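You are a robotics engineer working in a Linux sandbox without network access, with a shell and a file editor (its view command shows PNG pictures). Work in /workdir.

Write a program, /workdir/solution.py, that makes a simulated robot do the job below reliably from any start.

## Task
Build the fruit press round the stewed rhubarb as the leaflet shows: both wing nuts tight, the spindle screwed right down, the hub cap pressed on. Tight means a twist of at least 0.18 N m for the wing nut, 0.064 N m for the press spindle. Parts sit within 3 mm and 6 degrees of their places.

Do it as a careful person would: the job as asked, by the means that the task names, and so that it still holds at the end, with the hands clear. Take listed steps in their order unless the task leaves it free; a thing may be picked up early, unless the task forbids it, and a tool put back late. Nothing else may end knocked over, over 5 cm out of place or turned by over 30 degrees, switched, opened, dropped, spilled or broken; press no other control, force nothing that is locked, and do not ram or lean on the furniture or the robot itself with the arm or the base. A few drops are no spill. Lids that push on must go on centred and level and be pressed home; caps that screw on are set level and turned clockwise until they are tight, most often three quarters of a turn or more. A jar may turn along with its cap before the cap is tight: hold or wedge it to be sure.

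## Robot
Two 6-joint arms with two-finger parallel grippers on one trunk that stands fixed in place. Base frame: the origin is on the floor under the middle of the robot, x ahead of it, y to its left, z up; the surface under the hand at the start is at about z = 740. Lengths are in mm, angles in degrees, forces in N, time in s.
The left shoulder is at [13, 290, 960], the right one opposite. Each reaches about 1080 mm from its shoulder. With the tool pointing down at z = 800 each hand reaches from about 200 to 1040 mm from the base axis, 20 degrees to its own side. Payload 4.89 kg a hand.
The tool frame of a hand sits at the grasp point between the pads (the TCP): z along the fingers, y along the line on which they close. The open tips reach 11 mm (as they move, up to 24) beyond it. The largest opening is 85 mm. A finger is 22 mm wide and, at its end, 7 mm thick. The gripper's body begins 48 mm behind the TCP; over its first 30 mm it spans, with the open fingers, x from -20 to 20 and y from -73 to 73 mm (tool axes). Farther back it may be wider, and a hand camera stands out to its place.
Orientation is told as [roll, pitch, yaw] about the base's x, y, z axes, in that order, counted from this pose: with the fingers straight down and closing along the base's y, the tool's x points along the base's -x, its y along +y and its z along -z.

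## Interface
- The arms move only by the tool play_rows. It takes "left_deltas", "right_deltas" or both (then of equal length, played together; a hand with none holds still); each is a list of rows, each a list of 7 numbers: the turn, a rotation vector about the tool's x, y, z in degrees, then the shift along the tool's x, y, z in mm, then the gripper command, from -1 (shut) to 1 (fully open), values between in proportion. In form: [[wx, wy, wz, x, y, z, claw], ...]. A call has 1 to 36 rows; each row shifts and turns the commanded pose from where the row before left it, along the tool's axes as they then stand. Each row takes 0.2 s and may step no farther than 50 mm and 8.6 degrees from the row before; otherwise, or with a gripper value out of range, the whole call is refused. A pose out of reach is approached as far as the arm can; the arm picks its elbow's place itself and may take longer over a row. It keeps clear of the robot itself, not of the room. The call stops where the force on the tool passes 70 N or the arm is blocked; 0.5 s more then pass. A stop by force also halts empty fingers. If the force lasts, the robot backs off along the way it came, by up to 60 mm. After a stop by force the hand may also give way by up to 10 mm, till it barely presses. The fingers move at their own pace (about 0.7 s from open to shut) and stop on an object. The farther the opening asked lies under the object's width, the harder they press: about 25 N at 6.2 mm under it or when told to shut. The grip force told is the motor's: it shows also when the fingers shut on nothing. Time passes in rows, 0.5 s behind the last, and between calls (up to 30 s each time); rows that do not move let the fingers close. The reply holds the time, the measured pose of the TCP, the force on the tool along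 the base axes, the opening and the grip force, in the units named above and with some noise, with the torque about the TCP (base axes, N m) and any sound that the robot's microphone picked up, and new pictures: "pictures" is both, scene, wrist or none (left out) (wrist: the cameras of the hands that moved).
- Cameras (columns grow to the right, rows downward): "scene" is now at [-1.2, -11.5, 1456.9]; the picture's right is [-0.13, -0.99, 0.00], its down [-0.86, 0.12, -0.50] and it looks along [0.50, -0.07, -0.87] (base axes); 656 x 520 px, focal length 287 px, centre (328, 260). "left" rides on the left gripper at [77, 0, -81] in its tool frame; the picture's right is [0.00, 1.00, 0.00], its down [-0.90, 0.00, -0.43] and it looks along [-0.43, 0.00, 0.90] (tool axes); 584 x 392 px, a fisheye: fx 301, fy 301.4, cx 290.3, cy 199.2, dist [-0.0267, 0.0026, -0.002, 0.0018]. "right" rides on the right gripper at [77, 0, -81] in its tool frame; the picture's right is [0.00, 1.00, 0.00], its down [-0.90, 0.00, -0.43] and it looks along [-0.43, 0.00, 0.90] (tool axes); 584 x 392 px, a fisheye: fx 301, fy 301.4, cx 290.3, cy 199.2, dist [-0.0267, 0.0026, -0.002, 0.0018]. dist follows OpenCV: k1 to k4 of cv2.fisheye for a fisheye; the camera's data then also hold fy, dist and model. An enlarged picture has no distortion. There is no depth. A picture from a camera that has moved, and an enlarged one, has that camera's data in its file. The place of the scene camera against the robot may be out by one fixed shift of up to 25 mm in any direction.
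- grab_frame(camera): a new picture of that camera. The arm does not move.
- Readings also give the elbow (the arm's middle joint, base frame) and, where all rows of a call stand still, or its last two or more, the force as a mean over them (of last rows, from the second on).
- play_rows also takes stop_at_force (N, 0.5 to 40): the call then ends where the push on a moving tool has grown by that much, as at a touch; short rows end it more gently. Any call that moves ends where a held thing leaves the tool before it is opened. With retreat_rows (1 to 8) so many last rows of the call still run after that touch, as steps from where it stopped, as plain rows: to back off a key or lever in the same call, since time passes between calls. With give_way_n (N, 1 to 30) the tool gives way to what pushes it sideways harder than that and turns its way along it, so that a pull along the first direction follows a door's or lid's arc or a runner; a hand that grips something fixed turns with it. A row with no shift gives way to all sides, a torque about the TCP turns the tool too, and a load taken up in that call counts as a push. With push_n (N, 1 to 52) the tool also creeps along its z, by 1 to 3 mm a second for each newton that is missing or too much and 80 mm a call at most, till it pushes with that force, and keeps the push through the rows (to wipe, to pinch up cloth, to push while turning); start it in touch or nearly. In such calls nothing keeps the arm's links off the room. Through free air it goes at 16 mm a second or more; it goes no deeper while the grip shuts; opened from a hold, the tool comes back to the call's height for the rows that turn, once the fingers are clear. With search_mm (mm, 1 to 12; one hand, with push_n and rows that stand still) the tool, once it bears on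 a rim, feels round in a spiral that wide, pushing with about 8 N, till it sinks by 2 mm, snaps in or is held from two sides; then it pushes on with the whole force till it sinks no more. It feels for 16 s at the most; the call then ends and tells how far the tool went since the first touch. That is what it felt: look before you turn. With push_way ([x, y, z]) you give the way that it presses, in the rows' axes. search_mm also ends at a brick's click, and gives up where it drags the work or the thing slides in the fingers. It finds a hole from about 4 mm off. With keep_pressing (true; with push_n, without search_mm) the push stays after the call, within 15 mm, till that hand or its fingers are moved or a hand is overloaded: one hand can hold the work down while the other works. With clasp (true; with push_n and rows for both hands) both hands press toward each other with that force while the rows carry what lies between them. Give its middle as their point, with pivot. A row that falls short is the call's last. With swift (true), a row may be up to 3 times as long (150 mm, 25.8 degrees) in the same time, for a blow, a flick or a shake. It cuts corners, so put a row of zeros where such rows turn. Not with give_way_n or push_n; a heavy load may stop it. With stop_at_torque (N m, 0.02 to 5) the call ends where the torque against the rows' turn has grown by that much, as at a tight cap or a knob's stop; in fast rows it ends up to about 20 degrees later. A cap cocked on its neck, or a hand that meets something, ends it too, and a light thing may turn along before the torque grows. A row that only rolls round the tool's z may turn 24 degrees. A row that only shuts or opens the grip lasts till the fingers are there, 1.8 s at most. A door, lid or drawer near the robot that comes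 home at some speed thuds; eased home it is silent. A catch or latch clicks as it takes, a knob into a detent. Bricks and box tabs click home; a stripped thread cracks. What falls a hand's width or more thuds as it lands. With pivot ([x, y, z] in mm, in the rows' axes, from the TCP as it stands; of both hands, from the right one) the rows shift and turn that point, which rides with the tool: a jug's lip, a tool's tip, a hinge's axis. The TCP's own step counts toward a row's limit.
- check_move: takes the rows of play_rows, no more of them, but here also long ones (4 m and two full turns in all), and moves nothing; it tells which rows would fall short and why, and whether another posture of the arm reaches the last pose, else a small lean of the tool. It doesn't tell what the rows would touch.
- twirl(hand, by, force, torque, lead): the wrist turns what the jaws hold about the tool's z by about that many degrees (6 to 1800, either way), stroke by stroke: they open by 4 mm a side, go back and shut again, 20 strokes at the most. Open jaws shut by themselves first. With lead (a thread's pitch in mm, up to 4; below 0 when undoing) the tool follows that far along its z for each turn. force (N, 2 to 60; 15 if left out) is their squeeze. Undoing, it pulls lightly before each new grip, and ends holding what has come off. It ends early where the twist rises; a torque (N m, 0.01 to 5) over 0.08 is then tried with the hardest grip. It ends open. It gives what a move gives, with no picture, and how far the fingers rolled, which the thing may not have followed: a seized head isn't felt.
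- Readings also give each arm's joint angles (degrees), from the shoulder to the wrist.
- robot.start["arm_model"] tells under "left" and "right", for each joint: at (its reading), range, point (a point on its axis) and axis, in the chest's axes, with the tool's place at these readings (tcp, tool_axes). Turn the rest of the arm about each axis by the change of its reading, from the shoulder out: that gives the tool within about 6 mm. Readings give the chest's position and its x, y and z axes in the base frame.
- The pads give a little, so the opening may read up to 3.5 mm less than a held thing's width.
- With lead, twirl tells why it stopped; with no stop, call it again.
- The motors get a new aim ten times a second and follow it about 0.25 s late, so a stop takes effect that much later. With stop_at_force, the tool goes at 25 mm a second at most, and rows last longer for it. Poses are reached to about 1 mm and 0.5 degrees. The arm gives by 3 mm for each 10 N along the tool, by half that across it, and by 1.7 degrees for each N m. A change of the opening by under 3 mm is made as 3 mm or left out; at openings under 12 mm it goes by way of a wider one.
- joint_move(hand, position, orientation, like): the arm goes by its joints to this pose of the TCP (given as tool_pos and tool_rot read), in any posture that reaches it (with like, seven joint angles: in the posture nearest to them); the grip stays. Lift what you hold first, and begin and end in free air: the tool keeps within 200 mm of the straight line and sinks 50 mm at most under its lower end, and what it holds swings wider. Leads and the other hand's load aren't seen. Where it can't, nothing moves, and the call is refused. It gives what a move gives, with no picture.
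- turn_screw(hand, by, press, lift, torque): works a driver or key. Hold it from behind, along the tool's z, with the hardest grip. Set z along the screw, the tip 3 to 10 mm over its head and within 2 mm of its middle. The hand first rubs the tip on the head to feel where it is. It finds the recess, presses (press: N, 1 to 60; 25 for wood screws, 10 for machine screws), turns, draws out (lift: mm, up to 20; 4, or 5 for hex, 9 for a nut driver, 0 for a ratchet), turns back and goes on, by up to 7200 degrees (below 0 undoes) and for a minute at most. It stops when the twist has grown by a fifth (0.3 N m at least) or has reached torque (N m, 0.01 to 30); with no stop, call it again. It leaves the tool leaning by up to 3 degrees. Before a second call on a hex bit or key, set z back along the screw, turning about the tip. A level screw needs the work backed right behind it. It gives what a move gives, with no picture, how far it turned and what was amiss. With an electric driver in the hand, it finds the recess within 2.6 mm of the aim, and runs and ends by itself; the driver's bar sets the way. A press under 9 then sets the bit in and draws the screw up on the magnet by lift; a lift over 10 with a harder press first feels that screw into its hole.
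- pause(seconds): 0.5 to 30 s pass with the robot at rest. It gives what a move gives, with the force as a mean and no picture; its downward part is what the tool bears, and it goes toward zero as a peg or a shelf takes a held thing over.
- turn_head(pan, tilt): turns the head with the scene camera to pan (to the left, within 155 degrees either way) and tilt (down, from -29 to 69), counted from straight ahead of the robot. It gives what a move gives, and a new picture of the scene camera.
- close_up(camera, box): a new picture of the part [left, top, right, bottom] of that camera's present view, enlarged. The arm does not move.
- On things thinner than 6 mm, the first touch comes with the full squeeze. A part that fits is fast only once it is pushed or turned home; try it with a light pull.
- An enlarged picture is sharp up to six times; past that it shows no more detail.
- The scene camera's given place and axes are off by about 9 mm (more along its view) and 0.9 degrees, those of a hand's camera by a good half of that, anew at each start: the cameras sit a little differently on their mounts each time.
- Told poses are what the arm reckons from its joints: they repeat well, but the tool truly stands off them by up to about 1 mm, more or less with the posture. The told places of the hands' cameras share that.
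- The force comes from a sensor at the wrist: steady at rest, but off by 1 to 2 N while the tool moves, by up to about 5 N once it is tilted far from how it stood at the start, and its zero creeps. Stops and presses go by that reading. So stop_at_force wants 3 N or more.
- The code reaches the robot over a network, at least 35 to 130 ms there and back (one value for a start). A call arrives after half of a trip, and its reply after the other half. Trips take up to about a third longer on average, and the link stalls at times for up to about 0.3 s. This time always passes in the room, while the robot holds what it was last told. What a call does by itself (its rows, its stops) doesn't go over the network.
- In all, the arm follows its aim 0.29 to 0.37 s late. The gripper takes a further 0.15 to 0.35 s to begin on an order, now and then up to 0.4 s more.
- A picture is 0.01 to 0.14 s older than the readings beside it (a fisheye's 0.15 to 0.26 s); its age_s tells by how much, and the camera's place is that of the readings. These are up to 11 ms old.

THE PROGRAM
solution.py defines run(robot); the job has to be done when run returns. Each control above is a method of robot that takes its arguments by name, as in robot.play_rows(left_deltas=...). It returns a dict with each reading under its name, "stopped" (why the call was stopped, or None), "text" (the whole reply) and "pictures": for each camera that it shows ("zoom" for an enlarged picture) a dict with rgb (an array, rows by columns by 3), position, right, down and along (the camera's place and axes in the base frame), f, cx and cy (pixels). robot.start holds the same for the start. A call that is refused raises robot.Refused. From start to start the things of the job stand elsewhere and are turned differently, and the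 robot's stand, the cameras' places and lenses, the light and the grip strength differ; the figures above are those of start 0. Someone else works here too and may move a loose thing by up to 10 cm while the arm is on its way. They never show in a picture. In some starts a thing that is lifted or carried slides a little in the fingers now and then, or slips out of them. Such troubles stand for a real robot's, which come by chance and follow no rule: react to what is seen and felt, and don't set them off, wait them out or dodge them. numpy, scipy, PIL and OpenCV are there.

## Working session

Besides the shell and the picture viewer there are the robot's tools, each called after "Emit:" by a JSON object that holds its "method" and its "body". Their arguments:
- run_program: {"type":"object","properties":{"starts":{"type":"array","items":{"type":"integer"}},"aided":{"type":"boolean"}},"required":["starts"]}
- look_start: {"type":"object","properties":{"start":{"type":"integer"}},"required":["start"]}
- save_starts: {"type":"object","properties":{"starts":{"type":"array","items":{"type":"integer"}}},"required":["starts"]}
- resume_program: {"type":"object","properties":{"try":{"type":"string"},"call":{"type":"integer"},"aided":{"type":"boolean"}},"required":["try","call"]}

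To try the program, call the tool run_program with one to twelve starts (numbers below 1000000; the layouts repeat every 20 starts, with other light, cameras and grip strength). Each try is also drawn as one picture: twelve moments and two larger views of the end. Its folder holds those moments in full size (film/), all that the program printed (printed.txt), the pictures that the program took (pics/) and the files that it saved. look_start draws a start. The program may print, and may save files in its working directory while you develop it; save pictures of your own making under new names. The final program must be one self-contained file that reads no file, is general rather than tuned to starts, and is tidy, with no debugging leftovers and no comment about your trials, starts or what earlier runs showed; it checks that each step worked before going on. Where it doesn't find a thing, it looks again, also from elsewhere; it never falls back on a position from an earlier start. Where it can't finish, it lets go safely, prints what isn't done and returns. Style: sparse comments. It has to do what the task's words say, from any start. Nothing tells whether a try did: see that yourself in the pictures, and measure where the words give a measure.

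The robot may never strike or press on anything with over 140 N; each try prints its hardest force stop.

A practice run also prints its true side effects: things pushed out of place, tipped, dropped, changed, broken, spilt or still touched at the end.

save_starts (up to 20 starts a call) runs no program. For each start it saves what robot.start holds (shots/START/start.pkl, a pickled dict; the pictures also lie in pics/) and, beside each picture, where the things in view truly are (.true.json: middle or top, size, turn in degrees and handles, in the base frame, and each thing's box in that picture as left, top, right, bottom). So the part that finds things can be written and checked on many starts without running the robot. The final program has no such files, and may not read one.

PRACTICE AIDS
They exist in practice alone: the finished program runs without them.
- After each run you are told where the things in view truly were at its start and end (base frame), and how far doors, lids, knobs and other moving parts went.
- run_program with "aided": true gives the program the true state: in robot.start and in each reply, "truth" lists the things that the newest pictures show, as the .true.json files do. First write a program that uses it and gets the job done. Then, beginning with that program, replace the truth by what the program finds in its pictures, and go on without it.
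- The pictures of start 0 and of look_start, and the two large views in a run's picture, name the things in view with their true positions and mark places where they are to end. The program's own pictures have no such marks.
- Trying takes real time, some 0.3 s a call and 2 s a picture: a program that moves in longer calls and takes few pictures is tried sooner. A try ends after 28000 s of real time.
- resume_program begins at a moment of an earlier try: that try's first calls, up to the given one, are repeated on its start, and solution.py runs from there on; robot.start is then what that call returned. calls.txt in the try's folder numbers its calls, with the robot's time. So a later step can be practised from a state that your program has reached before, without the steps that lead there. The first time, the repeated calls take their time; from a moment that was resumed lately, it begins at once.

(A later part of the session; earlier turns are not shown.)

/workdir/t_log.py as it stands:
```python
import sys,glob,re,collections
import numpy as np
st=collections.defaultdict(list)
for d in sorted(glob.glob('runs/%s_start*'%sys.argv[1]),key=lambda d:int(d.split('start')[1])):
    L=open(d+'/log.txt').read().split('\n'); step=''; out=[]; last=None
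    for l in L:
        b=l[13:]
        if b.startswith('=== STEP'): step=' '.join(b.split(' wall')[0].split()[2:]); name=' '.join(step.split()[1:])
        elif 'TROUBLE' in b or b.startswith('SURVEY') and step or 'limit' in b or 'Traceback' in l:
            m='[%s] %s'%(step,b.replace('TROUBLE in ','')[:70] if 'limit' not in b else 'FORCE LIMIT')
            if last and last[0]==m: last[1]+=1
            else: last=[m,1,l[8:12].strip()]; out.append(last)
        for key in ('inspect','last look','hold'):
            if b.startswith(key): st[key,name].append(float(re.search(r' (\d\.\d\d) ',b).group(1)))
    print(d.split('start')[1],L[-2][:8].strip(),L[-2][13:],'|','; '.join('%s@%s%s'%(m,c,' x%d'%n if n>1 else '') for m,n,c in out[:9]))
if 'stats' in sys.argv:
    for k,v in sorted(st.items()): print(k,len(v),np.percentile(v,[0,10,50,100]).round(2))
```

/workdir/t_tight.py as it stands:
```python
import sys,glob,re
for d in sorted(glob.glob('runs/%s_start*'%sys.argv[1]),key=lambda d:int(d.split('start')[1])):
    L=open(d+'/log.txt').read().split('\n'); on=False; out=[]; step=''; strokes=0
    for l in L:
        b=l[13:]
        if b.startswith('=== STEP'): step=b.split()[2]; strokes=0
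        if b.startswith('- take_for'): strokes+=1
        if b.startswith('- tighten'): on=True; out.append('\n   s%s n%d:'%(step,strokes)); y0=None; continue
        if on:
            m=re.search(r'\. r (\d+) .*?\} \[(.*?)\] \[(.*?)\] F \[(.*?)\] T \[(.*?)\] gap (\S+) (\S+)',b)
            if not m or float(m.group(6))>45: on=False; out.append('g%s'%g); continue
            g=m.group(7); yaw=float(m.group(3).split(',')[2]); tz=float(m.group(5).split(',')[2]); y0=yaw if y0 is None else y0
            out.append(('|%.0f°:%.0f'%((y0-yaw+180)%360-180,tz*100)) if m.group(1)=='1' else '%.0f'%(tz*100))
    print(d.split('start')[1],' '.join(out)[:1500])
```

Emit:
{"method": "run_program", "body": {"starts": [280,281,282,283,284,285,286,287,288,289,291,299]}}

```text
start 280: the program ran to its end; ended at 1836 s after 1004 calls; force stops 0; side effects: none; picture: runs/039_start280/film.png
truly, at the start (base frame, mm): juice pan middle [315.0, 165.0, 761.0], turned -90.0 degrees; press basket middle [491.0, 153.0, 786.0], turned -136.0 degrees; half-round board middle [305.0, 299.0, 764.0], turned 0.0 degrees; pressing block middle [375.0, -501.0, 755.0], turned -51.0 degrees; spacer collar middle [242.0, -468.0, 761.0], turned -32.0 degrees; thick washer middle [395.0, -230.0, 758.0], turned -90.0 degrees; half-round board middle [503.0, 315.0, 764.0], turned -82.0 degrees; pressing block middle [226.0, -369.0, 759.0], turned 177.0 degrees; spacer collar middle [295.0, -430.0, 761.0], turned 123.0 degrees; thick washer middle [395.0, -290.0, 758.0], turned -90.0 degrees; pressure pad middle [254.0, -248.0, 756.0], turned 121.0 degrees; cross beam middle [500.0, -60.0, 759.0], turned -90.0 degrees; hand wheel middle [485.0, -340.0, 759.0], turned -90.0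 degrees; wing nut middle [361.0, -373.0, 757.0], turned -136.0 degrees; wing nut middle [400.0, -425.0, 760.0], turned -90.0 degrees; press spindle middle [452.0, -212.0, 763.0], turned 49.0 degrees
truly, at the end (base frame, mm): juice pan middle [341.0, -60.0, 785.0], turned -149.0 degrees; press basket middle [341.0, -61.0, 814.0], turned -150.0 degrees; half-round board middle [364.0, -61.0, 837.0], turned -90.0 degrees; pressing block middle [343.0, -80.0, 863.0], turned 90.0 degrees; spacer collar middle [341.0, -160.0, 887.0], turned -77.0 degrees; thick washer middle [340.0, 40.0, 920.0], turned -60.0 degrees; half-round board middle [317.0, -60.0, 837.0], turned 90.0 degrees; pressing block middle [340.0, -40.0, 863.0], turned -90.0 degrees; spacer collar middle [341.0, 40.0, 887.0], turned -163.0 degrees; thick washer middle [340.0, -159.0, 920.0], turned -64.0 degrees; pressure pad middle [341.0, -60.0, 880.0], turned 136.0 degrees; cross beam middle [340.0, -59.0, 909.0], turned -90.0 degrees; hand wheel middle [340.0, -59.0, 964.0], turned -30.0 degrees; wing nut middle [341.0, 40.0, 933.0], turned 65.0 degrees; wing nut middle [340.0, -160.0, 933.0], turned -139.0 degrees; press spindle middle [340.0, -59.0, 936.0], turned 34.0 degrees

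start 281: the program ran to its end; ended at 1704 s after 1057 calls; force stops 0; side effects: none; picture: runs/039_start281/film.png
truly, at the start (base frame, mm): juice pan middle [415.0, 165.0, 761.0], turned -90.0 degrees; press basket middle [580.0, 165.0, 786.0], turned -90.0 degrees; half-round board middle [388.0, 302.0, 764.0], turned 137.0 degrees; pressing block middle [409.0, -294.0, 759.0], turned -103.0 degrees; spacer collar middle [541.0, -423.0, 761.0], turned 47.0 degrees; thick washer middle [495.0, -230.0, 758.0], turned -90.0 degrees; half-round board middle [603.0, 314.0, 764.0], turned -177.0 degrees; pressing block middle [369.0, -453.0, 759.0], turned 172.0 degrees; spacer collar middle [455.0, -425.0, 761.0], turned -94.0 degrees; thick washer middle [495.0, -290.0, 758.0], turned -90.0 degrees; pressure pad middle [411.0, -366.0, 756.0], turned -88.0 degrees; cross beam middle [600.0, -60.0, 759.0], turned -90.0 degrees; hand wheel middle [585.0, -340.0, 759.0], turned -90.0 degrees; wing nut middle [507.0, -366.0, 757.0], turned -44.0 degrees; wing nut middle [452.0, -485.0, 748.0], turned 21.0 degrees; press spindle middle [557.0, -263.0, 764.0], turned 94.0 degrees
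truly, at the end (base frame, mm): juice pan middle [440.0, -60.0, 785.0], turned -29.0 degrees; press basket middle [441.0, -59.0, 814.0], turned -50.0 degrees; half-round board middle [464.0, -59.0, 837.0], turned -90.0 degrees; pressing block middle [440.0, -39.0, 863.0], turned -90.0 degrees; spacer collar middle [439.0, -160.0, 887.0], turned 76.0 degrees; thick washer middle [440.0, 41.0, 920.0], turned -60.0 degrees; half-round board middle [418.0, -59.0, 837.0], turned 90.0 degrees; pressing block middle [439.0, -79.0, 863.0], turned -91.0 degrees; spacer collar middle [441.0, 41.0, 887.0], turned -33.0 degrees; thick washer middle [440.0, -160.0, 920.0], turned -75.0 degrees; pressure pad middle [440.0, -60.0, 880.0], turned -43.0 degrees; cross beam middle [441.0, -60.0, 909.0], turned -90.0 degrees; hand wheel middle [441.0, -61.0, 964.0], turned -30.0 degrees; wing nut middle [440.0, 40.0, 933.0], turned 61.0 degrees; wing nut middle [440.0, -160.0, 933.0], turned 39.0 degrees; press spindle middle [441.0, -60.0, 936.0], turned 19.0 degrees

start 282: the program ran to its end; ended at 1817 s after 1034 calls; force stops 0; side effects: none; picture: runs/039_start282/film.png
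truly, at the start (base frame, mm): juice pan middle [300.0, 209.0, 761.0], turned -173.0 degrees; press basket middle [480.0, 215.0, 786.0], turned -90.0 degrees; half-round board middle [305.0, 348.0, 764.0], turned 0.0 degrees; pressing block middle [227.0, 9.0, 759.0], turned 3.0 degrees; spacer collar middle [224.0, -323.0, 761.0], turned -37.0 degrees; thick washer middle [395.0, -180.0, 758.0], turned -90.0 degrees; half-round board middle [529.0, 346.0, 764.0], turned -93.0 degrees; pressing block middle [326.0, -281.0, 759.0], turned 178.0 degrees; spacer collar middle [240.0, -373.0, 761.0], turned -123.0 degrees; thick washer middle [395.0, -240.0, 758.0], turned -90.0 degrees; pressure pad middle [367.0, -451.0, 747.0], turned 0.0 degrees; cross beam middle [500.0, -10.0, 759.0], turned -90.0 degrees; hand wheel middle [485.0, -290.0, 759.0], turned -90.0 degrees; wing nut middle [279.0, -248.0, 757.0], turned -12.0 degrees; wing nut middle [292.0, -431.0, 748.0], turned 78.0 degrees; press spindle middle [490.0, -190.0, 797.0], turned -90.0 degrees
truly, at the end (base frame, mm): juice pan middle [340.0, -10.0, 785.0], turned 91.0 degrees; press basket middle [340.0, -10.0, 814.0], turned -30.0 degrees; half-round board middle [363.0, -10.0, 837.0], turned -90.0 degrees; pressing block middle [340.0, 10.0, 863.0], turned -91.0 degrees; thick washer middle [340.0, 90.0, 920.0], turned -60.0 degrees; half-round board middle [316.0, -10.0, 837.0], turned 90.0 degrees; pressing block middle [340.0, -30.0, 863.0], turned -90.0 degrees; thick washer middle [339.0, -110.0, 920.0], turned -75.0 degrees; pressure pad middle [340.0, -10.0, 880.0], turned 105.0 degrees; cross beam middle [340.0, -10.0, 909.0], turned -90.0 degrees; hand wheel middle [340.0, -10.0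, 964.0], turned -30.0 degrees; wing nut middle [340.0, 90.0, 933.0], turned -15.0 degrees; wing nut middle [340.0, -110.0, 933.0], turned 53.0 degrees; press spindle middle [340.0, -10.0, 936.0], turned -54.0 degrees; hub cap middle [340.0, -10.0, 984.0], turned 1.0 degrees

start 283: the program ran to its end; ended at 1700 s after 1031 calls; force stops 0; side effects: none; picture: runs/039_start283/film.png
truly, at the start (base frame, mm): juice pan middle [615.0, 165.0, 761.0], turned -90.0 degrees; press basket middle [780.0, 165.0, 786.0], turned -90.0 degrees; half-round board middle [605.0, 299.0, 764.0], turned 0.0 degrees; pressing block middle [528.0, -226.0, 759.0], turned 101.0 degrees; spacer collar middle [555.0, -493.0, 752.0], turned 82.0 degrees; thick washer middle [695.0, -230.0, 758.0], turned -90.0 degrees; half-round board middle [711.0, 316.0, 764.0], turned -108.0 degrees; pressing block middle [538.0, -328.0, 759.0], turned -67.0 degrees; spacer collar middle [614.0, -363.0, 761.0], turned -160.0 degrees; thick washer middle [695.0, -290.0, 758.0], turned -90.0 degrees; pressure pad middle [797.0, -502.0, 747.0], turned -65.0 degrees; cross beam middle [800.0, -60.0, 759.0], turned -90.0 degrees; hand wheel middle [811.0, -338.0, 759.0], turned -7.0 degrees; wing nut middle [625.0, -284.0, 757.0], turned -127.0 degrees; wing nut middle [621.0, -433.0, 757.0], turned -80.0 degrees; press spindle middle [750.0, -236.0, 764.0], turned 57.0 degrees
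truly, at the end (base frame, mm): juice pan middle [641.0, -60.0, 785.0], turned -153.0 degrees; press basket middle [639.0, -60.0, 814.0], turned -50.0 degrees; half-round board middle [664.0, -60.0, 837.0], turned -90.0 degrees; pressing block middle [640.0, -39.0, 863.0], turned 89.0 degrees; spacer collar middle [640.0, -160.0, 887.0], turned 113.0 degrees; thick washer middle [640.0, 41.0, 920.0], turned -75.0 degrees; half-round board middle [617.0, -60.0, 837.0], turned 90.0 degrees; pressing block middle [640.0, -80.0, 863.0], turned 90.0 degrees; spacer collar middle [640.0, 40.0, 887.0], turned -115.0 degrees; thick washer middle [640.0, -159.0, 920.0], turned -62.0 degrees; pressure pad middle [640.0, -59.0, 880.0], turned -64.0 degrees; cross beam middle [640.0, -59.0, 909.0], turned -90.0 degrees; hand wheel middle [640.0, -60.0, 964.0], turned 30.0 degrees; wing nut middle [640.0, 40.0, 933.0], turned 47.0 degrees; wing nut middle [640.0, -160.0, 933.0], turned 35.0 degrees; press spindle middle [640.0, -59.0, 936.0], turned 31.0 degrees

start 284: the program ran to its end; ended at 2194 s after 1235 calls; force stops 0; side effects: none; picture: runs/039_start284/film.png
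truly, at the start (base frame, mm): juice pan middle [365.0, 165.0, 761.0], turned -90.0 degrees; press basket middle [530.0, 165.0, 786.0], turned -90.0 degrees; half-round board middle [335.0, 302.0, 764.0], turned -83.0 degrees; pressing block middle [439.0, -492.0, 750.0], turned 96.0 degrees; spacer collar middle [293.0, -493.0, 750.0], turned 3.0 degrees; thick washer middle [445.0, -230.0, 758.0], turned -90.0 degrees; half-round board middle [521.0, 323.0, 764.0], turned -2.0 degrees; pressing block middle [352.0, -243.0, 759.0], turned -48.0 degrees; spacer collar middle [353.0, -420.0, 761.0], turned 118.0 degrees; thick washer middle [445.0, -290.0, 758.0], turned -90.0 degrees; pressure pad middle [335.0, -357.0, 756.0], turned -90.0 degrees; cross beam middle [550.0, -60.0, 759.0], turned -90.0 degrees; hand wheel middle [535.0, -340.0, 759.0], turned -90.0 degrees; wing nut middle [474.0, -415.0, 757.0], turned 162.0 degrees; wing nut middle [516.0, -491.0, 748.0], turned -163.0 degrees; press spindle middle [534.0, -205.0, 764.0], turned -156.0 degrees
truly, at the end (base frame, mm): juice pan middle [390.0, -60.0, 785.0], turned -151.0 degrees; press basket middle [391.0, -59.0, 814.0], turned -30.0 degrees; half-round board middle [414.0, -61.0, 837.0], turned -90.0 degrees; pressing block middle [390.0, -80.0, 863.0], turned -139.0 degrees; thick washer middle [390.0, 40.0, 920.0], turned -70.0 degrees; half-round board middle [366.0, -60.0, 837.0], turned 90.0 degrees; pressing block middle [390.0, -40.0, 863.0], turned -91.0 degrees; spacer collar middle [390.0, 40.0, 887.0], turned 179.0 degrees; thick washer middle [389.0, -160.0, 920.0], turned -76.0 degrees; pressure pad middle [390.0, -60.0, 880.0], turned -45.0 degrees; cross beam middle [390.0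, -60.0, 909.0], turned -90.0 degrees; hand wheel middle [390.0, -60.0, 964.0], turned -30.0 degrees; wing nut middle [390.0, 40.0, 933.0], turned 58.0 degrees; wing nut middle [390.0, -160.0, 933.0], turned 40.0 degrees; press spindle middle [390.0, -60.0, 936.0], turned 5.0 degrees; hub cap middle [390.0, -60.0, 984.0], turned -46.0 degrees

start 285: the program ran to its end; ended at 1842 s after 1061 calls; force stops 0; side effects: none; picture: runs/039_start285/film.png
truly, at the start (base frame, mm): juice pan middle [426.0, 161.0, 761.0], turned 100.0 degrees; press basket middle [580.0, 165.0, 786.0], turned -90.0 degrees; half-round board middle [493.0, 312.0, 764.0], turned 93.0 degrees; pressing block middle [347.0, -233.0, 759.0], turned 135.0 degrees; spacer collar middle [403.0, -497.0, 750.0], turned 170.0 degrees; thick washer middle [495.0, -230.0, 758.0], turned -90.0 degrees; half-round board middle [592.0, 318.0, 764.0], turned -72.0 degrees; pressing block middle [358.0, -441.0, 759.0], turned 4.0 degrees; spacer collar middle [575.0, -450.0, 761.0], turned 157.0 degrees; thick washer middle [495.0, -290.0, 758.0], turned -90.0 degrees; pressure pad middle [378.0, -329.0, 756.0], turned 94.0 degrees; cross beam middle [616.0, -44.0, 759.0], turned 106.0 degrees; hand wheel middle [585.0, -340.0, 759.0], turned -90.0 degrees; wing nut middle [456.0, -346.0, 757.0], turned 146.0 degrees; wing nut middle [478.0, -443.0, 757.0], turned -155.0 degrees; press spindle middle [553.0, -224.0, 764.0], turned 68.0 degrees
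truly, at the end (base frame, mm): juice pan middle [440.0, -60.0, 785.0], turned 30.0 degrees; press basket middle [440.0, -61.0, 814.0], turned -110.0 degrees; half-round board middle [464.0, -60.0, 837.0], turned -90.0 degrees; pressing block middle [440.0, -40.0, 863.0], turned 90.0 degrees; thick washer middle [440.0, 40.0, 920.0], turned -60.0 degrees; half-round board middle [417.0, -61.0, 837.0], turned 91.0 degrees; pressing block middle [439.0, -81.0, 863.0], turned 90.0 degrees; spacer collar middle [440.0, 40.0, 887.0], turned -144.0 degrees; thick washer middle [440.0, -159.0, 920.0], turned -76.0 degrees; pressure pad middle [440.0, -60.0, 880.0], turned 124.0 degrees; cross beam middle [440.0, -60.0, 909.0], turned 90.0 degrees; hand wheel middle [440.0, -60.0, 964.0], turned -30.0 degrees; wing nut middle [440.0, 40.0, 933.0], turned 64.0 degrees; wing nut middle [440.0, -160.0, 933.0], turned 38.0 degrees; press spindle middle [440.0, -60.0, 936.0], turned -98.0 degrees; hub cap middle [440.0, -60.0, 984.0], turned 155.0 degrees

start 286: the program ran to its end; ended at 1868 s after 1070 calls; force stops 0; side effects: none; picture: runs/039_start286/film.png
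truly, at the start (base frame, mm): juice pan middle [438.0, 267.0, 761.0], turned -168.0 degrees; press basket middle [630.0, 265.0, 786.0], turned -90.0 degrees; half-round board middle [455.0, 399.0, 764.0], turned 0.0 degrees; pressing block middle [396.0, -152.0, 759.0], turned -91.0 degrees; spacer collar middle [380.0, -316.0, 761.0], turned -29.0 degrees; thick washer middle [545.0, -130.0, 758.0], turned -90.0 degrees; half-round board middle [585.0, 399.0, 764.0], turned 0.0 degrees; pressing block middle [457.0, -225.0, 759.0], turned -144.0 degrees; spacer collar middle [637.0, -404.0, 752.0], turned 168.0 degrees; thick washer middle [545.0, -190.0, 758.0], turned -90.0 degrees; pressure pad middle [413.0, -401.0, 747.0], turned 126.0 degrees; cross beam middle [650.0, 40.0, 759.0], turned -90.0 degrees; hand wheel middle [635.0, -240.0, 759.0], turned -90.0 degrees; wing nut middle [544.0, -277.0, 757.0], turned 2.0 degrees; wing nut middle [534.0, -397.0, 748.0], turned -114.0 degrees; press spindle middle [677.0, -150.0, 764.0], turned -32.0 degrees
truly, at the end (base frame, mm): juice pan middle [491.0, 39.0, 785.0], turned -90.0 degrees; press basket middle [490.0, 40.0, 814.0], turned -70.0 degrees; half-round board middle [514.0, 39.0, 837.0], turned -90.0 degrees; pressing block middle [489.0, 59.0, 863.0], turned -90.0 degrees; spacer collar middle [490.0, 140.0, 887.0], turned 17.0 degrees; thick washer middle [490.0, 140.0, 920.0], turned -75.0 degrees; half-round board middle [468.0, 40.0, 837.0], turned 90.0 degrees; pressing block middle [490.0, 20.0, 863.0], turned -90.0 degrees; spacer collar middle [490.0, -60.0, 887.0], turned -162.0 degrees; thick washer middle [490.0, -60.0, 920.0], turned -68.0 degrees; pressure pad middle [489.0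, 39.0, 880.0], turned -174.0 degrees; cross beam middle [490.0, 41.0, 909.0], turned -90.0 degrees; hand wheel middle [490.0, 41.0, 964.0], turned -30.0 degrees; wing nut middle [490.0, -60.0, 933.0], turned 48.0 degrees; wing nut middle [490.0, 140.0, 933.0], turned 65.0 degrees; press spindle middle [490.0, 41.0, 936.0], turned 116.0 degrees

start 287: the program ran to its end; ended at 1770 s after 1019 calls; force stops 0; side effects: none; picture: runs/039_start287/film.png
truly, at the start (base frame, mm): juice pan middle [303.0, 216.0, 761.0], turned -172.0 degrees; press basket middle [480.0, 215.0, 786.0], turned -90.0 degrees; half-round board middle [382.0, 362.0, 764.0], turned -142.0 degrees; pressing block middle [319.0, -232.0, 759.0], turned 109.0 degrees; spacer collar middle [201.0, -138.0, 750.0], turned -90.0 degrees; thick washer middle [395.0, -180.0, 758.0], turned -90.0 degrees; half-round board middle [493.0, 335.0, 764.0], turned 118.0 degrees; pressing block middle [271.0, -419.0, 759.0], turned -90.0 degrees; spacer collar middle [357.0, -347.0, 761.0], turned 92.0 degrees; thick washer middle [395.0, -240.0, 758.0], turned -90.0 degrees; pressure pad middle [226.0, -256.0, 756.0], turned -155.0 degrees; cross beam middle [504.0, 17.0, 759.0], turned -111.0 degrees; hand wheel middle [514.0, -311.0, 759.0], turned -161.0 degrees; wing nut middle [409.0, -323.0, 757.0], turned -42.0 degrees; wing nut middle [341.0, -444.0, 748.0], turned -90.0 degrees; press spindle middle [482.0, -233.0, 764.0], turned -16.0 degrees
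truly, at the end (base frame, mm): juice pan middle [340.0, -9.0, 785.0], turned 149.0 degrees; press basket middle [341.0, -10.0, 814.0], turned -70.0 degrees; half-round board middle [364.0, -10.0, 837.0], turned -90.0 degrees; pressing block middle [340.0, 10.0, 863.0], turned 90.0 degrees; thick washer middle [341.0, 90.0, 920.0], turned -60.0 degrees; half-round board middle [317.0, -10.0, 837.0], turned 90.0 degrees; pressing block middle [340.0, -29.0, 863.0], turned 89.0 degrees; spacer collar middle [341.0, -110.0, 887.0], turned 137.0 degrees; thick washer middle [340.0, -109.0, 920.0], turned -75.0 degrees; pressure pad middle [342.0, -10.0, 880.0], turned -125.0 degrees; cross beam middle [340.0, -10.0, 909.0], turned -90.0 degrees; hand wheel middle [340.0, -9.0, 964.0], turned -90.0 degrees; wing nut middle [341.0, 90.0, 933.0], turned 75.0 degrees; wing nut middle [340.0, -110.0, 933.0], turned 47.0 degrees; press spindle middle [340.0, -10.0, 936.0], turned -3.0 degrees; hub cap middle [340.0, -10.0, 984.0], turned 106.0 degrees

start 288: the program ran to its end; ended at 1907 s after 1070 calls; force stops 0; side effects: none; picture: runs/039_start288/film.png
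truly, at the start (base frame, mm): juice pan middle [415.0, 215.0, 761.0], turned -90.0 degrees; press basket middle [563.0, 184.0, 786.0], turned -85.0 degrees; half-round board middle [408.0, 363.0, 764.0], turned -146.0 degrees; pressing block middle [458.0, -432.0, 757.0], turned 174.0 degrees; spacer collar middle [353.0, -178.0, 761.0], turned -48.0 degrees; thick washer middle [495.0, -180.0, 758.0], turned -90.0 degrees; half-round board middle [621.0, 337.0, 764.0], turned -22.0 degrees; pressing block middle [399.0, -311.0, 759.0], turned 82.0 degrees; spacer collar middle [320.0, -447.0, 750.0], turned -3.0 degrees; thick washer middle [495.0, -240.0, 758.0], turned -90.0 degrees; pressure pad middle [395.0, -413.0, 756.0], turned -18.0 degrees; cross beam middle [600.0, -10.0, 759.0], turned -90.0 degrees; hand wheel middle [585.0, -290.0, 759.0], turned -90.0 degrees; wing nut middle [486.0, -290.0, 757.0], turned 8.0 degrees; wing nut middle [550.0, -443.0, 748.0], turned -109.0 degrees; press spindle middle [590.0, -190.0, 797.0], turned -90.0 degrees
truly, at the end (base frame, mm): juice pan middle [442.0, -9.0, 785.0], turned -151.0 degrees; press basket middle [442.0, -10.0, 814.0], turned -50.0 degrees; half-round board middle [464.0, -10.0, 837.0], turned -90.0 degrees; pressing block middle [440.0, -29.0, 863.0], turned -90.0 degrees; spacer collar middle [441.0, 91.0, 887.0], turned -18.0 degrees; thick washer middle [440.0, 91.0, 920.0], turned -60.0 degrees; half-round board middle [417.0, -9.0, 837.0], turned 90.0 degrees; pressing block middle [440.0, 11.0, 863.0], turned 90.0 degrees; spacer collar middle [440.0, -109.0, 887.0], turned 143.0 degrees; thick washer middle [440.0, -109.0, 920.0], turned -106.0 degrees; pressure pad middle [440.0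, -8.0, 880.0], turned 27.0 degrees; cross beam middle [441.0, -10.0, 909.0], turned -90.0 degrees; hand wheel middle [440.0, -10.0, 964.0], turned -27.0 degrees; wing nut middle [440.0, 90.0, 933.0], turned 58.0 degrees; wing nut middle [440.0, -110.0, 933.0], turned -141.0 degrees; press spindle middle [441.0, -10.0, 936.0], turned 136.0 degrees

start 289: the program ran to its end; ended at 1628 s after 960 calls; force stops 0; side effects: none; picture: runs/039_start289/film.png
truly, at the start (base frame, mm): juice pan middle [315.0, 115.0, 761.0], turned -90.0 degrees; press basket middle [480.0, 115.0, 786.0], turned -90.0 degrees; half-round board middle [305.0, 249.0, 764.0], turned 0.0 degrees; pressing block middle [244.0, -276.0, 759.0], turned -59.0 degrees; spacer collar middle [227.0, -483.0, 761.0], turned 172.0 degrees; thick washer middle [395.0, -280.0, 758.0], turned -90.0 degrees; half-round board middle [538.0, 222.0, 764.0], turned -171.0 degrees; pressing block middle [307.0, -390.0, 759.0], turned 12.0 degrees; spacer collar middle [417.0, -461.0, 761.0], turned 167.0 degrees; thick washer middle [395.0, -340.0, 758.0], turned -90.0 degrees; pressure pad middle [338.0, -550.0, 747.0], turned -71.0 degrees; cross beam middle [500.0, -110.0, 759.0], turned -90.0 degrees; hand wheel middle [485.0, -390.0, 759.0], turned -90.0 degrees; wing nut middle [370.0, -405.0, 760.0], turned -90.0 degrees; wing nut middle [461.0, -547.0, 748.0], turned 85.0 degrees; press spindle middle [490.0, -290.0, 797.0], turned -90.0 degrees
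truly, at the end (base frame, mm): juice pan middle [342.0, -110.0, 785.0], turned -151.0 degrees; press basket middle [342.0, -111.0, 814.0], turned -70.0 degrees; half-round board middle [364.0, -110.0, 837.0], turned -90.0 degrees; pressing block middle [341.0, -90.0, 863.0], turned -90.0 degrees; spacer collar middle [341.0, -209.0, 887.0], turned -113.0 degrees; thick washer middle [341.0, -10.0, 920.0], turned -45.0 degrees; half-round board middle [318.0, -110.0, 837.0], turned 90.0 degrees; pressing block middle [341.0, -129.0, 863.0], turned 90.0 degrees; spacer collar middle [340.0, -10.0, 887.0], turned -118.0 degrees; thick washer middle [341.0, -210.0, 920.0], turned -60.0 degrees; pressure pad middle [341.0, -109.0, 880.0], turned 20.0 degrees; cross beam middle [341.0, -110.0, 909.0], turned -90.0 degrees; hand wheel middle [341.0, -110.0, 964.0], turned -30.0 degrees; wing nut middle [341.0, -10.0, 933.0], turned 62.0 degrees; wing nut middle [340.0, -210.0, 933.0], turned 41.0 degrees; press spindle middle [341.0, -110.0, 936.0], turned -53.0 degrees

start 291: the program ran to its end; ended at 2010 s after 1138 calls; force stops 0; side effects: none; picture: runs/039_start291/film.png
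truly, at the start (base frame, mm): juice pan middle [315.0, 215.0, 761.0], turned -90.0 degrees; press basket middle [480.0, 215.0, 786.0], turned -90.0 degrees; half-round board middle [286.0, 367.0, 764.0], turned -81.0 degrees; pressing block middle [222.0, -176.0, 759.0], turned 74.0 degrees; spacer collar middle [234.0, -386.0, 761.0], turned -122.0 degrees; thick washer middle [395.0, -180.0, 758.0], turned -90.0 degrees; half-round board middle [435.0, 348.0, 764.0], turned 0.0 degrees; pressing block middle [221.0, -444.0, 750.0], turned -85.0 degrees; spacer collar middle [328.0, -409.0, 761.0], turned -115.0 degrees; thick washer middle [395.0, -240.0, 758.0], turned -90.0 degrees; pressure pad middle [396.0, -432.0, 753.0], turned -25.0 degrees; cross beam middle [500.0, -10.0, 759.0], turned -90.0 degrees; hand wheel middle [485.0, -290.0, 759.0], turned -90.0 degrees; wing nut middle [393.0, -301.0, 757.0], turned 83.0 degrees; wing nut middle [289.0, -414.0, 757.0], turned -74.0 degrees; press spindle middle [450.0, -205.0, 764.0], turned 115.0 degrees
truly, at the end (base frame, mm): juice pan middle [341.0, -9.0, 785.0], turned -150.0 degrees; press basket middle [341.0, -10.0, 814.0], turned -30.0 degrees; half-round board middle [317.0, -9.0, 837.0], turned 91.0 degrees; pressing block middle [339.0, 10.0, 863.0], turned 90.0 degrees; thick washer middle [340.0, 90.0, 920.0], turned -60.0 degrees; half-round board middle [364.0, -10.0, 837.0], turned -90.0 degrees; pressing block middle [341.0, -30.0, 863.0], turned -83.0 degrees; thick washer middle [339.0, -110.0, 920.0], turned -74.0 degrees; pressure pad middle [341.0, -10.0, 880.0], turned 50.0 degrees; cross beam middle [340.0, -9.0, 909.0], turned -90.0 degrees; hand wheel middle [341.0, -9.0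, 964.0], turned -90.0 degrees; wing nut middle [340.0, 90.0, 933.0], turned -11.0 degrees; wing nut middle [340.0, -110.0, 933.0], turned 51.0 degrees; press spindle middle [340.0, -9.0, 936.0], turned -142.0 degrees; hub cap middle [340.0, -9.0, 984.0], turned 45.0 degrees

start 299: the program ran to its end; ended at 1985 s after 1184 calls; force stops 0; side effects: none; picture: runs/039_start299/film.png
truly, at the start (base frame, mm): juice pan middle [365.0, 165.0, 761.0], turned -90.0 degrees; press basket middle [530.0, 165.0, 786.0], turned -90.0 degrees; half-round board middle [355.0, 299.0, 764.0], turned 0.0 degrees; pressing block middle [339.0, -272.0, 759.0], turned -178.0 degrees; spacer collar middle [371.0, -457.0, 761.0], turned 59.0 degrees; thick washer middle [445.0, -230.0, 758.0], turned -90.0 degrees; half-round board middle [556.0, 279.0, 764.0], turned 145.0 degrees; pressing block middle [297.0, -489.0, 750.0], turned 75.0 degrees; spacer collar middle [495.0, -425.0, 761.0], turned 3.0 degrees; thick washer middle [445.0, -290.0, 758.0], turned -90.0 degrees; pressure pad middle [289.0, -390.0, 756.0], turned -179.0 degrees; cross beam middle [550.0, -60.0, 759.0], turned -90.0 degrees; hand wheel middle [523.0, -338.0, 759.0], turned 165.0 degrees; wing nut middle [431.0, -382.0, 757.0], turned -153.0 degrees; wing nut middle [452.0, -485.0, 748.0], turned 32.0 degrees; press spindle middle [566.0, -212.0, 764.0], turned 68.0 degrees
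truly, at the end (base frame, mm): juice pan middle [392.0, -60.0, 785.0], turned -30.0 degrees; press basket middle [391.0, -59.0, 814.0], turned -30.0 degrees; half-round board middle [414.0, -60.0, 837.0], turned -90.0 degrees; pressing block middle [390.0, -40.0, 863.0], turned -90.0 degrees; spacer collar middle [390.0, -160.0, 887.0], turned 119.0 degrees; thick washer middle [390.0, 40.0, 920.0], turned -60.0 degrees; half-round board middle [367.0, -60.0, 837.0], turned 90.0 degrees; pressing block middle [391.0, -79.0, 863.0], turned -90.0 degrees; spacer collar middle [391.0, 40.0, 887.0], turned 62.0 degrees; thick washer middle [390.0, -159.0, 920.0], turned -77.0 degrees; pressure pad middle [390.0, -59.0, 880.0], turned -89.0 degrees; cross beam middle [390.0, -60.0, 909.0], turned -90.0 degrees; hand wheel middle [390.0, -60.0, 964.0], turned -150.0 degrees; wing nut middle [391.0, 40.0, 933.0], turned 59.0 degrees; wing nut middle [390.0, -160.0, 933.0], turned 38.0 degrees; press spindle middle [390.0, -60.0, 936.0], turned 111.0 degrees
```

```bash
cd /workdir; python3 t_log.py 039 2>&1 | cut -c1-420; python3 t_tight.py 039 2>&1 | cut -c1-200; cat runs/039_start*/printed.txt | grep -i -E "stopped|not fitted" | head
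```

```text
280 1835.5 END done 17 wall 3181 cpu 231 | [5 pressing block] pick : the pressing block has moved@238
281 1704.4 END done 17 wall 3096 cpu 238 | 
282 1817.4 END done 17 wall 3157 cpu 241 | [0 juice pan] pick : the juice pan has moved@71
283 1700.3 END done 17 wall 3071 cpu 230 | 
284 2194.1 END done 17 wall 4065 cpu 386 | [8 spacer collar] pick : the spacer collar has moved@342; [8 spacer collar] SURVEY@354 x3; [13 wing nut] put : stopped in row 4 (right hand): the held thing left the tool; the@812
285 1842.1 END done 17 wall 3106 cpu 247 | [13 wing nut] pick : stopped in row 5 (right hand): the held thing left the tool; th@641
286 1867.7 END done 17 wall 3260 cpu 299 | [12 wing nut] put : stopped in row 32 (right hand): the held thing left the tool; th@475; [13 wing nut] SURVEY@681
287 1769.9 END done 17 wall 3003 cpu 238 | 
288 1907.2 END done 17 wall 3272 cpu 319 | [13 wing nut] put : stopped in row 32 (right hand): the held thing left the tool; th@697; [13 wing nut] SURVEY@712
289 1628.3 END done 17 wall 2853 cpu 223 | 
291 2009.5 END done 17 wall 3299 cpu 272 | [3 half-round board] put : stopped in row 14 (right hand): the held thing left the tool; th@175; [12 wing nut] pick : stopped in row 5 (left hand): the held thing left the tool; the@536; [14 spindle] put : stopped in row 8 (right hand): the held thing left the tool; the@912
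299 1984.5 END done 17 wall 3403 cpu 268 | [0 juice pan] pick : the juice pan has moved@71; [9 cross beam] pick : stopped in row 6 (right hand): the held thing left the tool; th@429
280 
   s12 n11: -5 |3°:17 -2 |6°:14 10 |9°:11 1 |12°:10 3 |15°:5 -1 |18°:2 -1 |21°:1 -4 |24°:4 2 |27°:16 11 |30°:23 16 |32°:27 17 |35°:30 26 |38°:35 26 |41°:38 26 g32.9 
   s13 n11: -8 |2°:11 8 |6°:10 2 |9°:7 2 |12°:3 2 |15°:-2 -4 |18°:4 1 |20°:14 8 |23°:17 5 |26°:18 12 |29°:25 18 |32°:25 13 |35°:32 24 |38°:39 27 |41°:41 26 |44°:51 39 g32.6 
   s14 n4: -5 |3°:7 6 |6°:8 7 |9°:10 10 |12°:12 11 |15°:12 11 |15°:0 -1 g0.0
281 
   s12 n11: -6 |2°:13 8 |5°:8 8 |9°:5 -1 |12°:0 -3 |14°:-2 -4 |17°:4 0 |20°:11 5 |23°:16 12 |26°:18 6 |29°:25 13 |32°:26 16 |35°:32 18 |38°:39 27 |41°:41 29 |44°:48 30 g30.5 
   s13 n11: -3 |3°:6 2 |6°:4 -3 |9°:2 -5 |12°:-4 -6 |15°:7 4 |18°:11 7 |21°:13 7 |24°:18 11 |26°:19 6 |29°:19 18 |32°:29 24 |35°:34 19 |38°:38 34 |41°:41 20 |44°:53 25 g30.1 
   s14 n4: -11 |3°:9 7 |6°:9 8 |9°:13 11 |12°:8 7 |14°:37 33 |15°:2 -2 g0.1
282 
   s12 n11: g0.1 
   s13 n11: -11 |3°:11 5 |6°:7 -2 |9°:4 1 |12°:-1 -11 |15°:-4 -10 |18°:-7 -11 |21°:6 0 |24°:15 4 |27°:16 10 |30°:21 12 |32°:29 21 |35°:30 24 |38°:36 24 |41°:43 37 g40.5 
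   s14 n4: -10 |3°:8 6 |6°:10 9 |9°:11 8 |9°:0 -4 g0.1
283 
   s12 n11: -9 |2°:20 12 |6°:17 11 |9°:10 4 |12°:11 5 |15°:6 3 |18°:3 -5 |21°:-5 -7 |24°:10 8 |27°:20 12 |29°:23 9 |32°:28 17 |35°:34 22 |38°:39 25 |41°:44 29 |44°:47 29 g38.9 
   s13 n11: -7 |2°:18 6 |5°:17 5 |8°:18 14 |12°:13 -4 |15°:10 -2 |18°:5 -1 |21°:0 -11 |24°:1 -2 |26°:14 8 |29°:24 9 |32°:26 11 |35°:33 25 |38°:36 24 |41°:42 30 g39.4 
   s14 n4: -6 |3°:10 8 |6°:11 11 |9°:12 11 |12°:13 12 |12°:1 -1 g0.0
284 
   s12 n11: -8 |2°:15 5 |5°:21 10 |8°:26 16 |11°:29 15 |14°:31 20 |17°:38 22 |20°:42 31 |23°:49 32 |26°:54 36 g28.4 
   s13 n11: -7 |2°:14 8 |5°:18 11 |8°:19 13 |11°:26 19 |14°:31 14 |17°:39 32 |20°:42 21 |23°:48 27 |26°:51 27 g28.4 
   s14 n3: 1 |3°:1 1 |6°:2 1 |9°:2 0 |12°:3 2 |15°:3 2 |18°:1 0 |21°:0 -1 |24°:3 2 |27°:2 0 |30°:3 2 |33°:2 1 |36°:1 1 |39°:2 1 |42°:2 2 |45°:-1 -1 |48°:1 1 |51°:2 1 |54°:3 4 |57°:2 2 |60°:3 2 |63°:2 
   s14 n4: -7 |2°:9 9 |5°:9 9 |8°:11 10 |9°:-1 -2 g0.1
285 
   s12 n11: -9 |3°:15 7 |6°:18 8 |8°:22 19 |11°:24 14 |14°:33 22 |17°:34 23 |20°:41 26 g21.9 
   s13 n11: -7 |3°:15 11 |5°:19 15 |8°:20 13 |11°:27 14 |14°:27 27 |17°:38 19 |20°:41 23 |23°:46 34 |26°:51 42 g22.0 
   s14 n4: -5 |3°:9 9 |6°:11 10 |9°:12 12 |12°:14 13 |12°:1 -1 g0.0
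286 
   s12 n11: -13 |2°:17 11 |5°:21 13 |8°:28 24 |11°:33 22 |14°:32 20 |17°:40 25 |20°:45 32 |23°:51 32 g28.9 
   s13 n11: -5 |3°:11 3 |6°:14 4 |9°:17 3 |11°:21 9 |14°:22 14 |18°:27 18 |20°:39 15 |23°:43 28 |26°:43 31 |29°:48 42 g28.7 
   s14 n4: -11 |3°:5 4 |6°:9 7 |9°:8 6 |12°:9 8 |12°:-2 -3 g0.1
287 
   s12 n11: -9 |3°:17 12 |6°:20 12 |8°:23 15 |11°:30 24 |14°:34 26 |17°:36 27 g26.0 
   s13 n11: 2 |2°:17 12 |5°:22 11 |8°:28 16 |12°:32 25 |14°:38 22 |17°:42 19 |20°:50 24 |23°:55 33 |26°:56 47 g26.0 
   s14 n4: -6 |2°:11 9 |6°:13 13 |8°:13 11 |9°:1 0 g0.0
288 
   s12 n11: -6 |2°:16 10 |5°:22 16 |8°:26 14 |11°:30 24 |14°:35 25 |17°:39 23 |20°:47 34 |23°:51 34 |26°:56 43 g22.8 
   s13 n11: -10 |2°:17 10 |5°:23 21 |8°:27 13 |11°:26 21 |14°:36 27 |17°:39 22 |20°:46 26 |23°:50 37 |26°:56 47 g23.0 
   s14 n4: -6 |3°:13 12 |6°:14 14 |9°:14 13 |9°:2 2 g0.1
289 
   s12 n11: -14 |2°:9 6 |5°:15 7 |8°:23 16 |11°:26 21 |14°:31 18 |17°:36 28 |20°:42 31 g23.9 
   s13 n11: -13 |3°:11 9 |6°:12 8 |8°:19 16 |11°:24 14 |14°:25 12 |17°:31 21 |20°:38 28 |23°:38 37 g24.2 
   s14 n4: -14 |3°:3 4 |6°:6 5 |9°:7 6 |9°:-5 -5 g0.1
291 
   s12 n11: g0.1 
   s13 n11: -14 |3°:17 10 |6°:19 12 |8°:22 9 |11°:27 11 |14°:32 28 |17°:37 25 |20°:47 31 g37.1 
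   s14 n4: -9 |3°:5 4 |6°:8 8 |9°:9 7 |9°:-3 -4 g0.1
299 
   s12 n11: -7 |2°:15 14 |6°:17 11 |8°:19 11 |11°:23 20 |14°:27 16 |17°:31 20 |20°:43 28 |23°:45 29 |26°:48 38 g24.7 
   s13 n11: -12 |2°:18 15 |5°:20 14 |8°:24 13 |11°:25 11 |14°:34 26 |17°:34 21 |20°:38 23 |23°:50 33 |26°:55 45 g25.1 
   s14 n1: -2 |3°:-1 -1 |6°:1 0 |9°:0 -2 |12°:-1 -2 |15°:0 0 |18°:1 -1 |21°:0 0 |24°:0 -1 |27°:-1 -2 |30°:2 1 |33°:0 0 |36°:0 -2 |39°:0 -2 |42°:0 0 |45°:-2 -3 |48°:-2 -3 |51°:-2 -1 |54°:-1 -1 |56°:2 1
   s14 n4: -10 |3°:9 6 |6°:11 10 |9°:11 9 |12°:9 7 |14°:42 41 |15°:0 -3 g0.1
```

View /workdir/runs/039_start291/film.png

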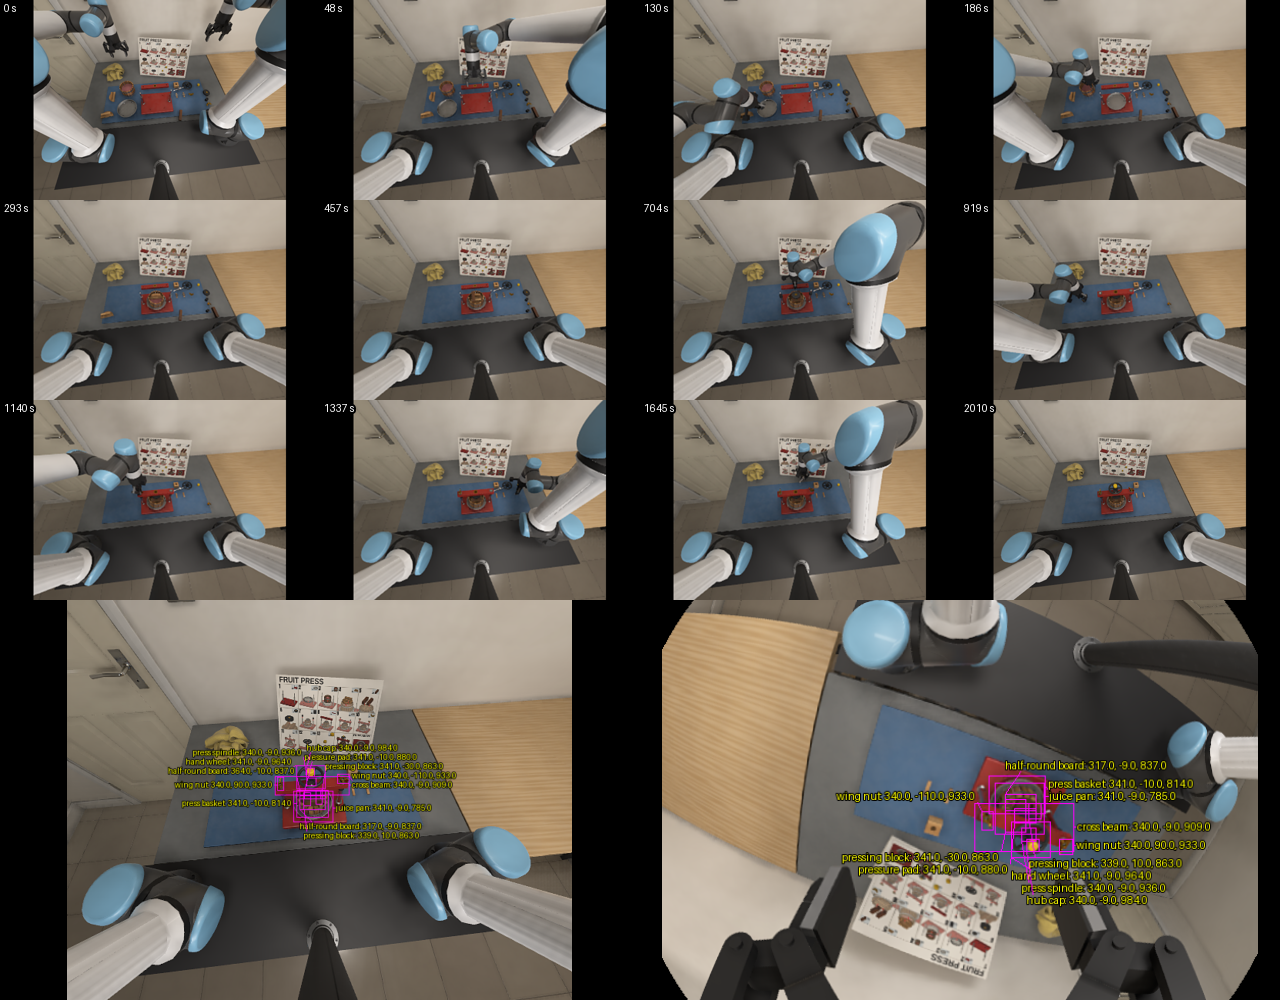

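```bash
cd /workdir && cat t_tight.py; cat t_top.py; for s in 282 291; do n=$(grep -n "pause" runs/039_start$s/log.txt | awk -F: '{print $1}' | python3 -c "
import sys
L=[int(x) for x in sys.stdin]
for i in range(len(L)-5):
    if L[i+5]-L[i]<=11: print(L[i]); break"); echo == $s $n; sed -n "$((n-8)),$((n+34))p" runs/039_start$s/log.txt | cut -c1-190; done
```

```text
import sys,glob,re
for d in sorted(glob.glob('runs/%s_start*'%sys.argv[1]),key=lambda d:int(d.split('start')[1])):
    L=open(d+'/log.txt').read().split('\n'); on=False; out=[]; step=''; strokes=0
    for l in L:
        b=l[13:]
        if b.startswith('=== STEP'): step=b.split()[2]; strokes=0
        if b.startswith('- take_for'): strokes+=1
        if b.startswith('- tighten'): on=True; out.append('\n   s%s n%d:'%(step,strokes)); y0=None; continue
        if on:
            m=re.search(r'\. r (\d+) .*?\} \[(.*?)\] \[(.*?)\] F \[(.*?)\] T \[(.*?)\] gap (\S+) (\S+)',b)
            if not m or float(m.group(6))>45: on=False; out.append('g%s'%g); continue
            g=m.group(7); yaw=float(m.group(3).split(',')[2]); tz=float(m.group(5).split(',')[2]); y0=yaw if y0 is None else y0
            out.append(('|%.0f°:%.0f'%((y0-yaw+180)%360-180,tz*100)) if m.group(1)=='1' else '%.0f'%(tz*100))
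    print(d.split('start')[1],' '.join(out)[:1500])
"""t_top.py RUN START z call... : views rectified onto the plane z (base frame) round the press"""
from t_survey import *
ims=[]
for c in sys.argv[4:]:
    f=min(glob.glob('runs/%s_start%s/v*.pkl'%tuple(sys.argv[1:3])),key=lambda f:abs(int(f[-8:-4])-int(c))); v=load_view(f)
    B=v.d['base']; s=np.arange(-60,60,0.25); x,y=np.meshgrid(s,-s)
    P=apply(B,np.c_[x.ravel(),y.ravel(),np.full(x.size,float(sys.argv[3]))])
    im=v.sample(v.project(P).reshape(*x.shape,2),v.rgb)
    im=(255*(im/255.)**0.6).astype(np.uint8)[...,::-1].copy()
    for a in (-30,-10,10,30): cv2.line(im,(int((a+60)*4),0),(int((a+60)*4),480),(0,255,0),1)
    cv2.putText(im,str(v.call),(4,24),0,.9,(0,255,255),2); ims.append(im)
n=3; ims+=[ims[0]*0]*(-len(ims)%n)
cv2.imwrite('pics/m.png',np.vstack([np.hstack(ims[i:i+n]) for i in range(0,len(ims),n)]))
== 282
== 291sed: invalid option -- '8'
Usage: sed [OPTION]... {script-only-if-no-other-script} [input-file]...

  -n, --quiet, --silent
                 suppress automatic printing of pattern space
      --debug
                 annotate program execution
  -e script, --expression=script
                 add the script to the commands to be executed
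  -f script-file, --file=script-file
                 add the contents of script-file to the commands to be executed
  --follow-symlinks
                 follow symlinks when processing in place
  -i[SUFFIX], --in-place[=SUFFIX]
                 edit files in place (makes backup if SUFFIX supplied)
  -l N, --line-length=N
                 specify the desired line-wrap length for the 'l' command
  --posix
                 disable all GNU extensions.
  -E, -r, --regexp-extended
                 use extended regular expressions in the script
                 (for portability use POSIX -E).
  -s, --separate
                 consider files as separate rather than as a single,
                 continuous long stream.
      --sandbox
                 operate in sandbox mode (disable e/r/w commands).
  -u, --unbuffered
                 load minimal amounts of data from the input files and flush
                 the output buffers more often
  -z, --null-data
                 separate lines by NUL characters
      --help     display this help and exit
      --version  output version information and exit

If no -e, --expression, -f, or --file option is given, then the first
non-option argument is taken as the sed script to interpret.  All
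remaining arguments are names of input files; if no input files are
specified, then the standard input is read.

GNU sed home page: <https://www.gnu.org/software/sed/>.
General help using GNU software: <https://www.gnu.org/gethelp/>.
sed: invalid option -- '8'
Usage: sed [OPTION]... {script-only-if-no-other-script} [input-file]...

  -n, --quiet, --silent
                 suppress automatic printing of pattern space
      --debug
                 annotate program execution
  -e script, --expression=script
                 add the script to the commands to be executed
  -f script-file, --file=script-file
                 add the contents of script-file to the commands to be executed
  --follow-symlinks
                 follow symlinks when processing in place
  -i[SUFFIX], --in-place[=SUFFIX]
                 edit files in place (makes backup if SUFFIX supplied)
  -l N, --line-length=N
                 specify the desired line-wrap length for the 'l' command
  --posix
                 disable all GNU extensions.
  -E, -r, --regexp-extended
                 use extended regular expressions in the script
                 (for portability use POSIX -E).
  -s, --separate
                 consider files as separate rather than as a single,
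                 continuous long stream.
      --sandbox
                 operate in sandbox mode (disable e/r/w commands).
  -u, --unbuffered
                 load minimal amounts of data from the input files and flush
                 the output buffers more often
  -z, --null-data
                 separate lines by NUL characters
      --help     display this help and exit
      --version  output version information and exit

If no -e, --expression, -f, or --file option is given, then the first
non-option argument is taken as the sed script to interpret.  All
remaining arguments are names of input files; if no input files are
specified, then the standard input is read.

GNU sed home page: <https://www.gnu.org/software/sed/>.
General help using GNU software: <https://www.gnu.org/gethelp/>.
```

```bash
cd /workdir && sed -i 's/\\. r (/\\. [rl] (/' t_tight.py && python3 t_tight.py 039 | grep -A1 -E "^(282|291)" | cut -c1-220; grep -n "=== STEP [567]" runs/039_start291/log.txt runs/039_start284/log.txt | cut -c1-120
```

```text
282 
   s12 n11: 1 |3°:20 15 |6°:20 10 |8°:24 20 |11°:32 13 |14°:34 19 |17°:42 19 |20°:46 22 |23°:51 33 |26°:58 30 |29°:60 38 g40.7 
--
291 
   s12 n11: -4 |2°:22 10 |5°:27 15 |8°:27 13 |11°:32 20 |14°:41 36 |17°:41 27 |20°:52 38 |23°:55 46 g36.8 
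runs/039_start291/log.txt:219:  436.9  254 === STEP 5 pressing block wall 790 cpu 93
runs/039_start291/log.txt:253:  497.2  291 === STEP 6 pressure pad wall 852 cpu 96
runs/039_start291/log.txt:284:  554.7  326 === STEP 7 spacer collar wall 924 cpu 103
runs/039_start284/log.txt:203:  399.6  235 === STEP 5 pressing block wall 771 cpu 94
runs/039_start284/log.txt:232:  451.9  267 === STEP 6 pressure pad wall 829 cpu 98
runs/039_start284/log.txt:261:  504.0  299 === STEP 7 spacer collar wall 898 cpu 105
```

```bash
cd /workdir && python3 t_top.py 039 291 124 287 291 && cp pics/m.png pics/a.png && python3 t_top.py 039 284 124 263 267 && python3 -c "
import cv2,numpy as np
a=cv2.imread('pics/a.png')[:,:960];b=cv2.imread('pics/m.png')[:,:960]
cv2.imwrite('pics/m.png',cv2.resize(np.hstack([a,b]),None,fx=.7,fy=.7,interpolation=cv2.INTER_AREA))"
```

```text
(no output)
```

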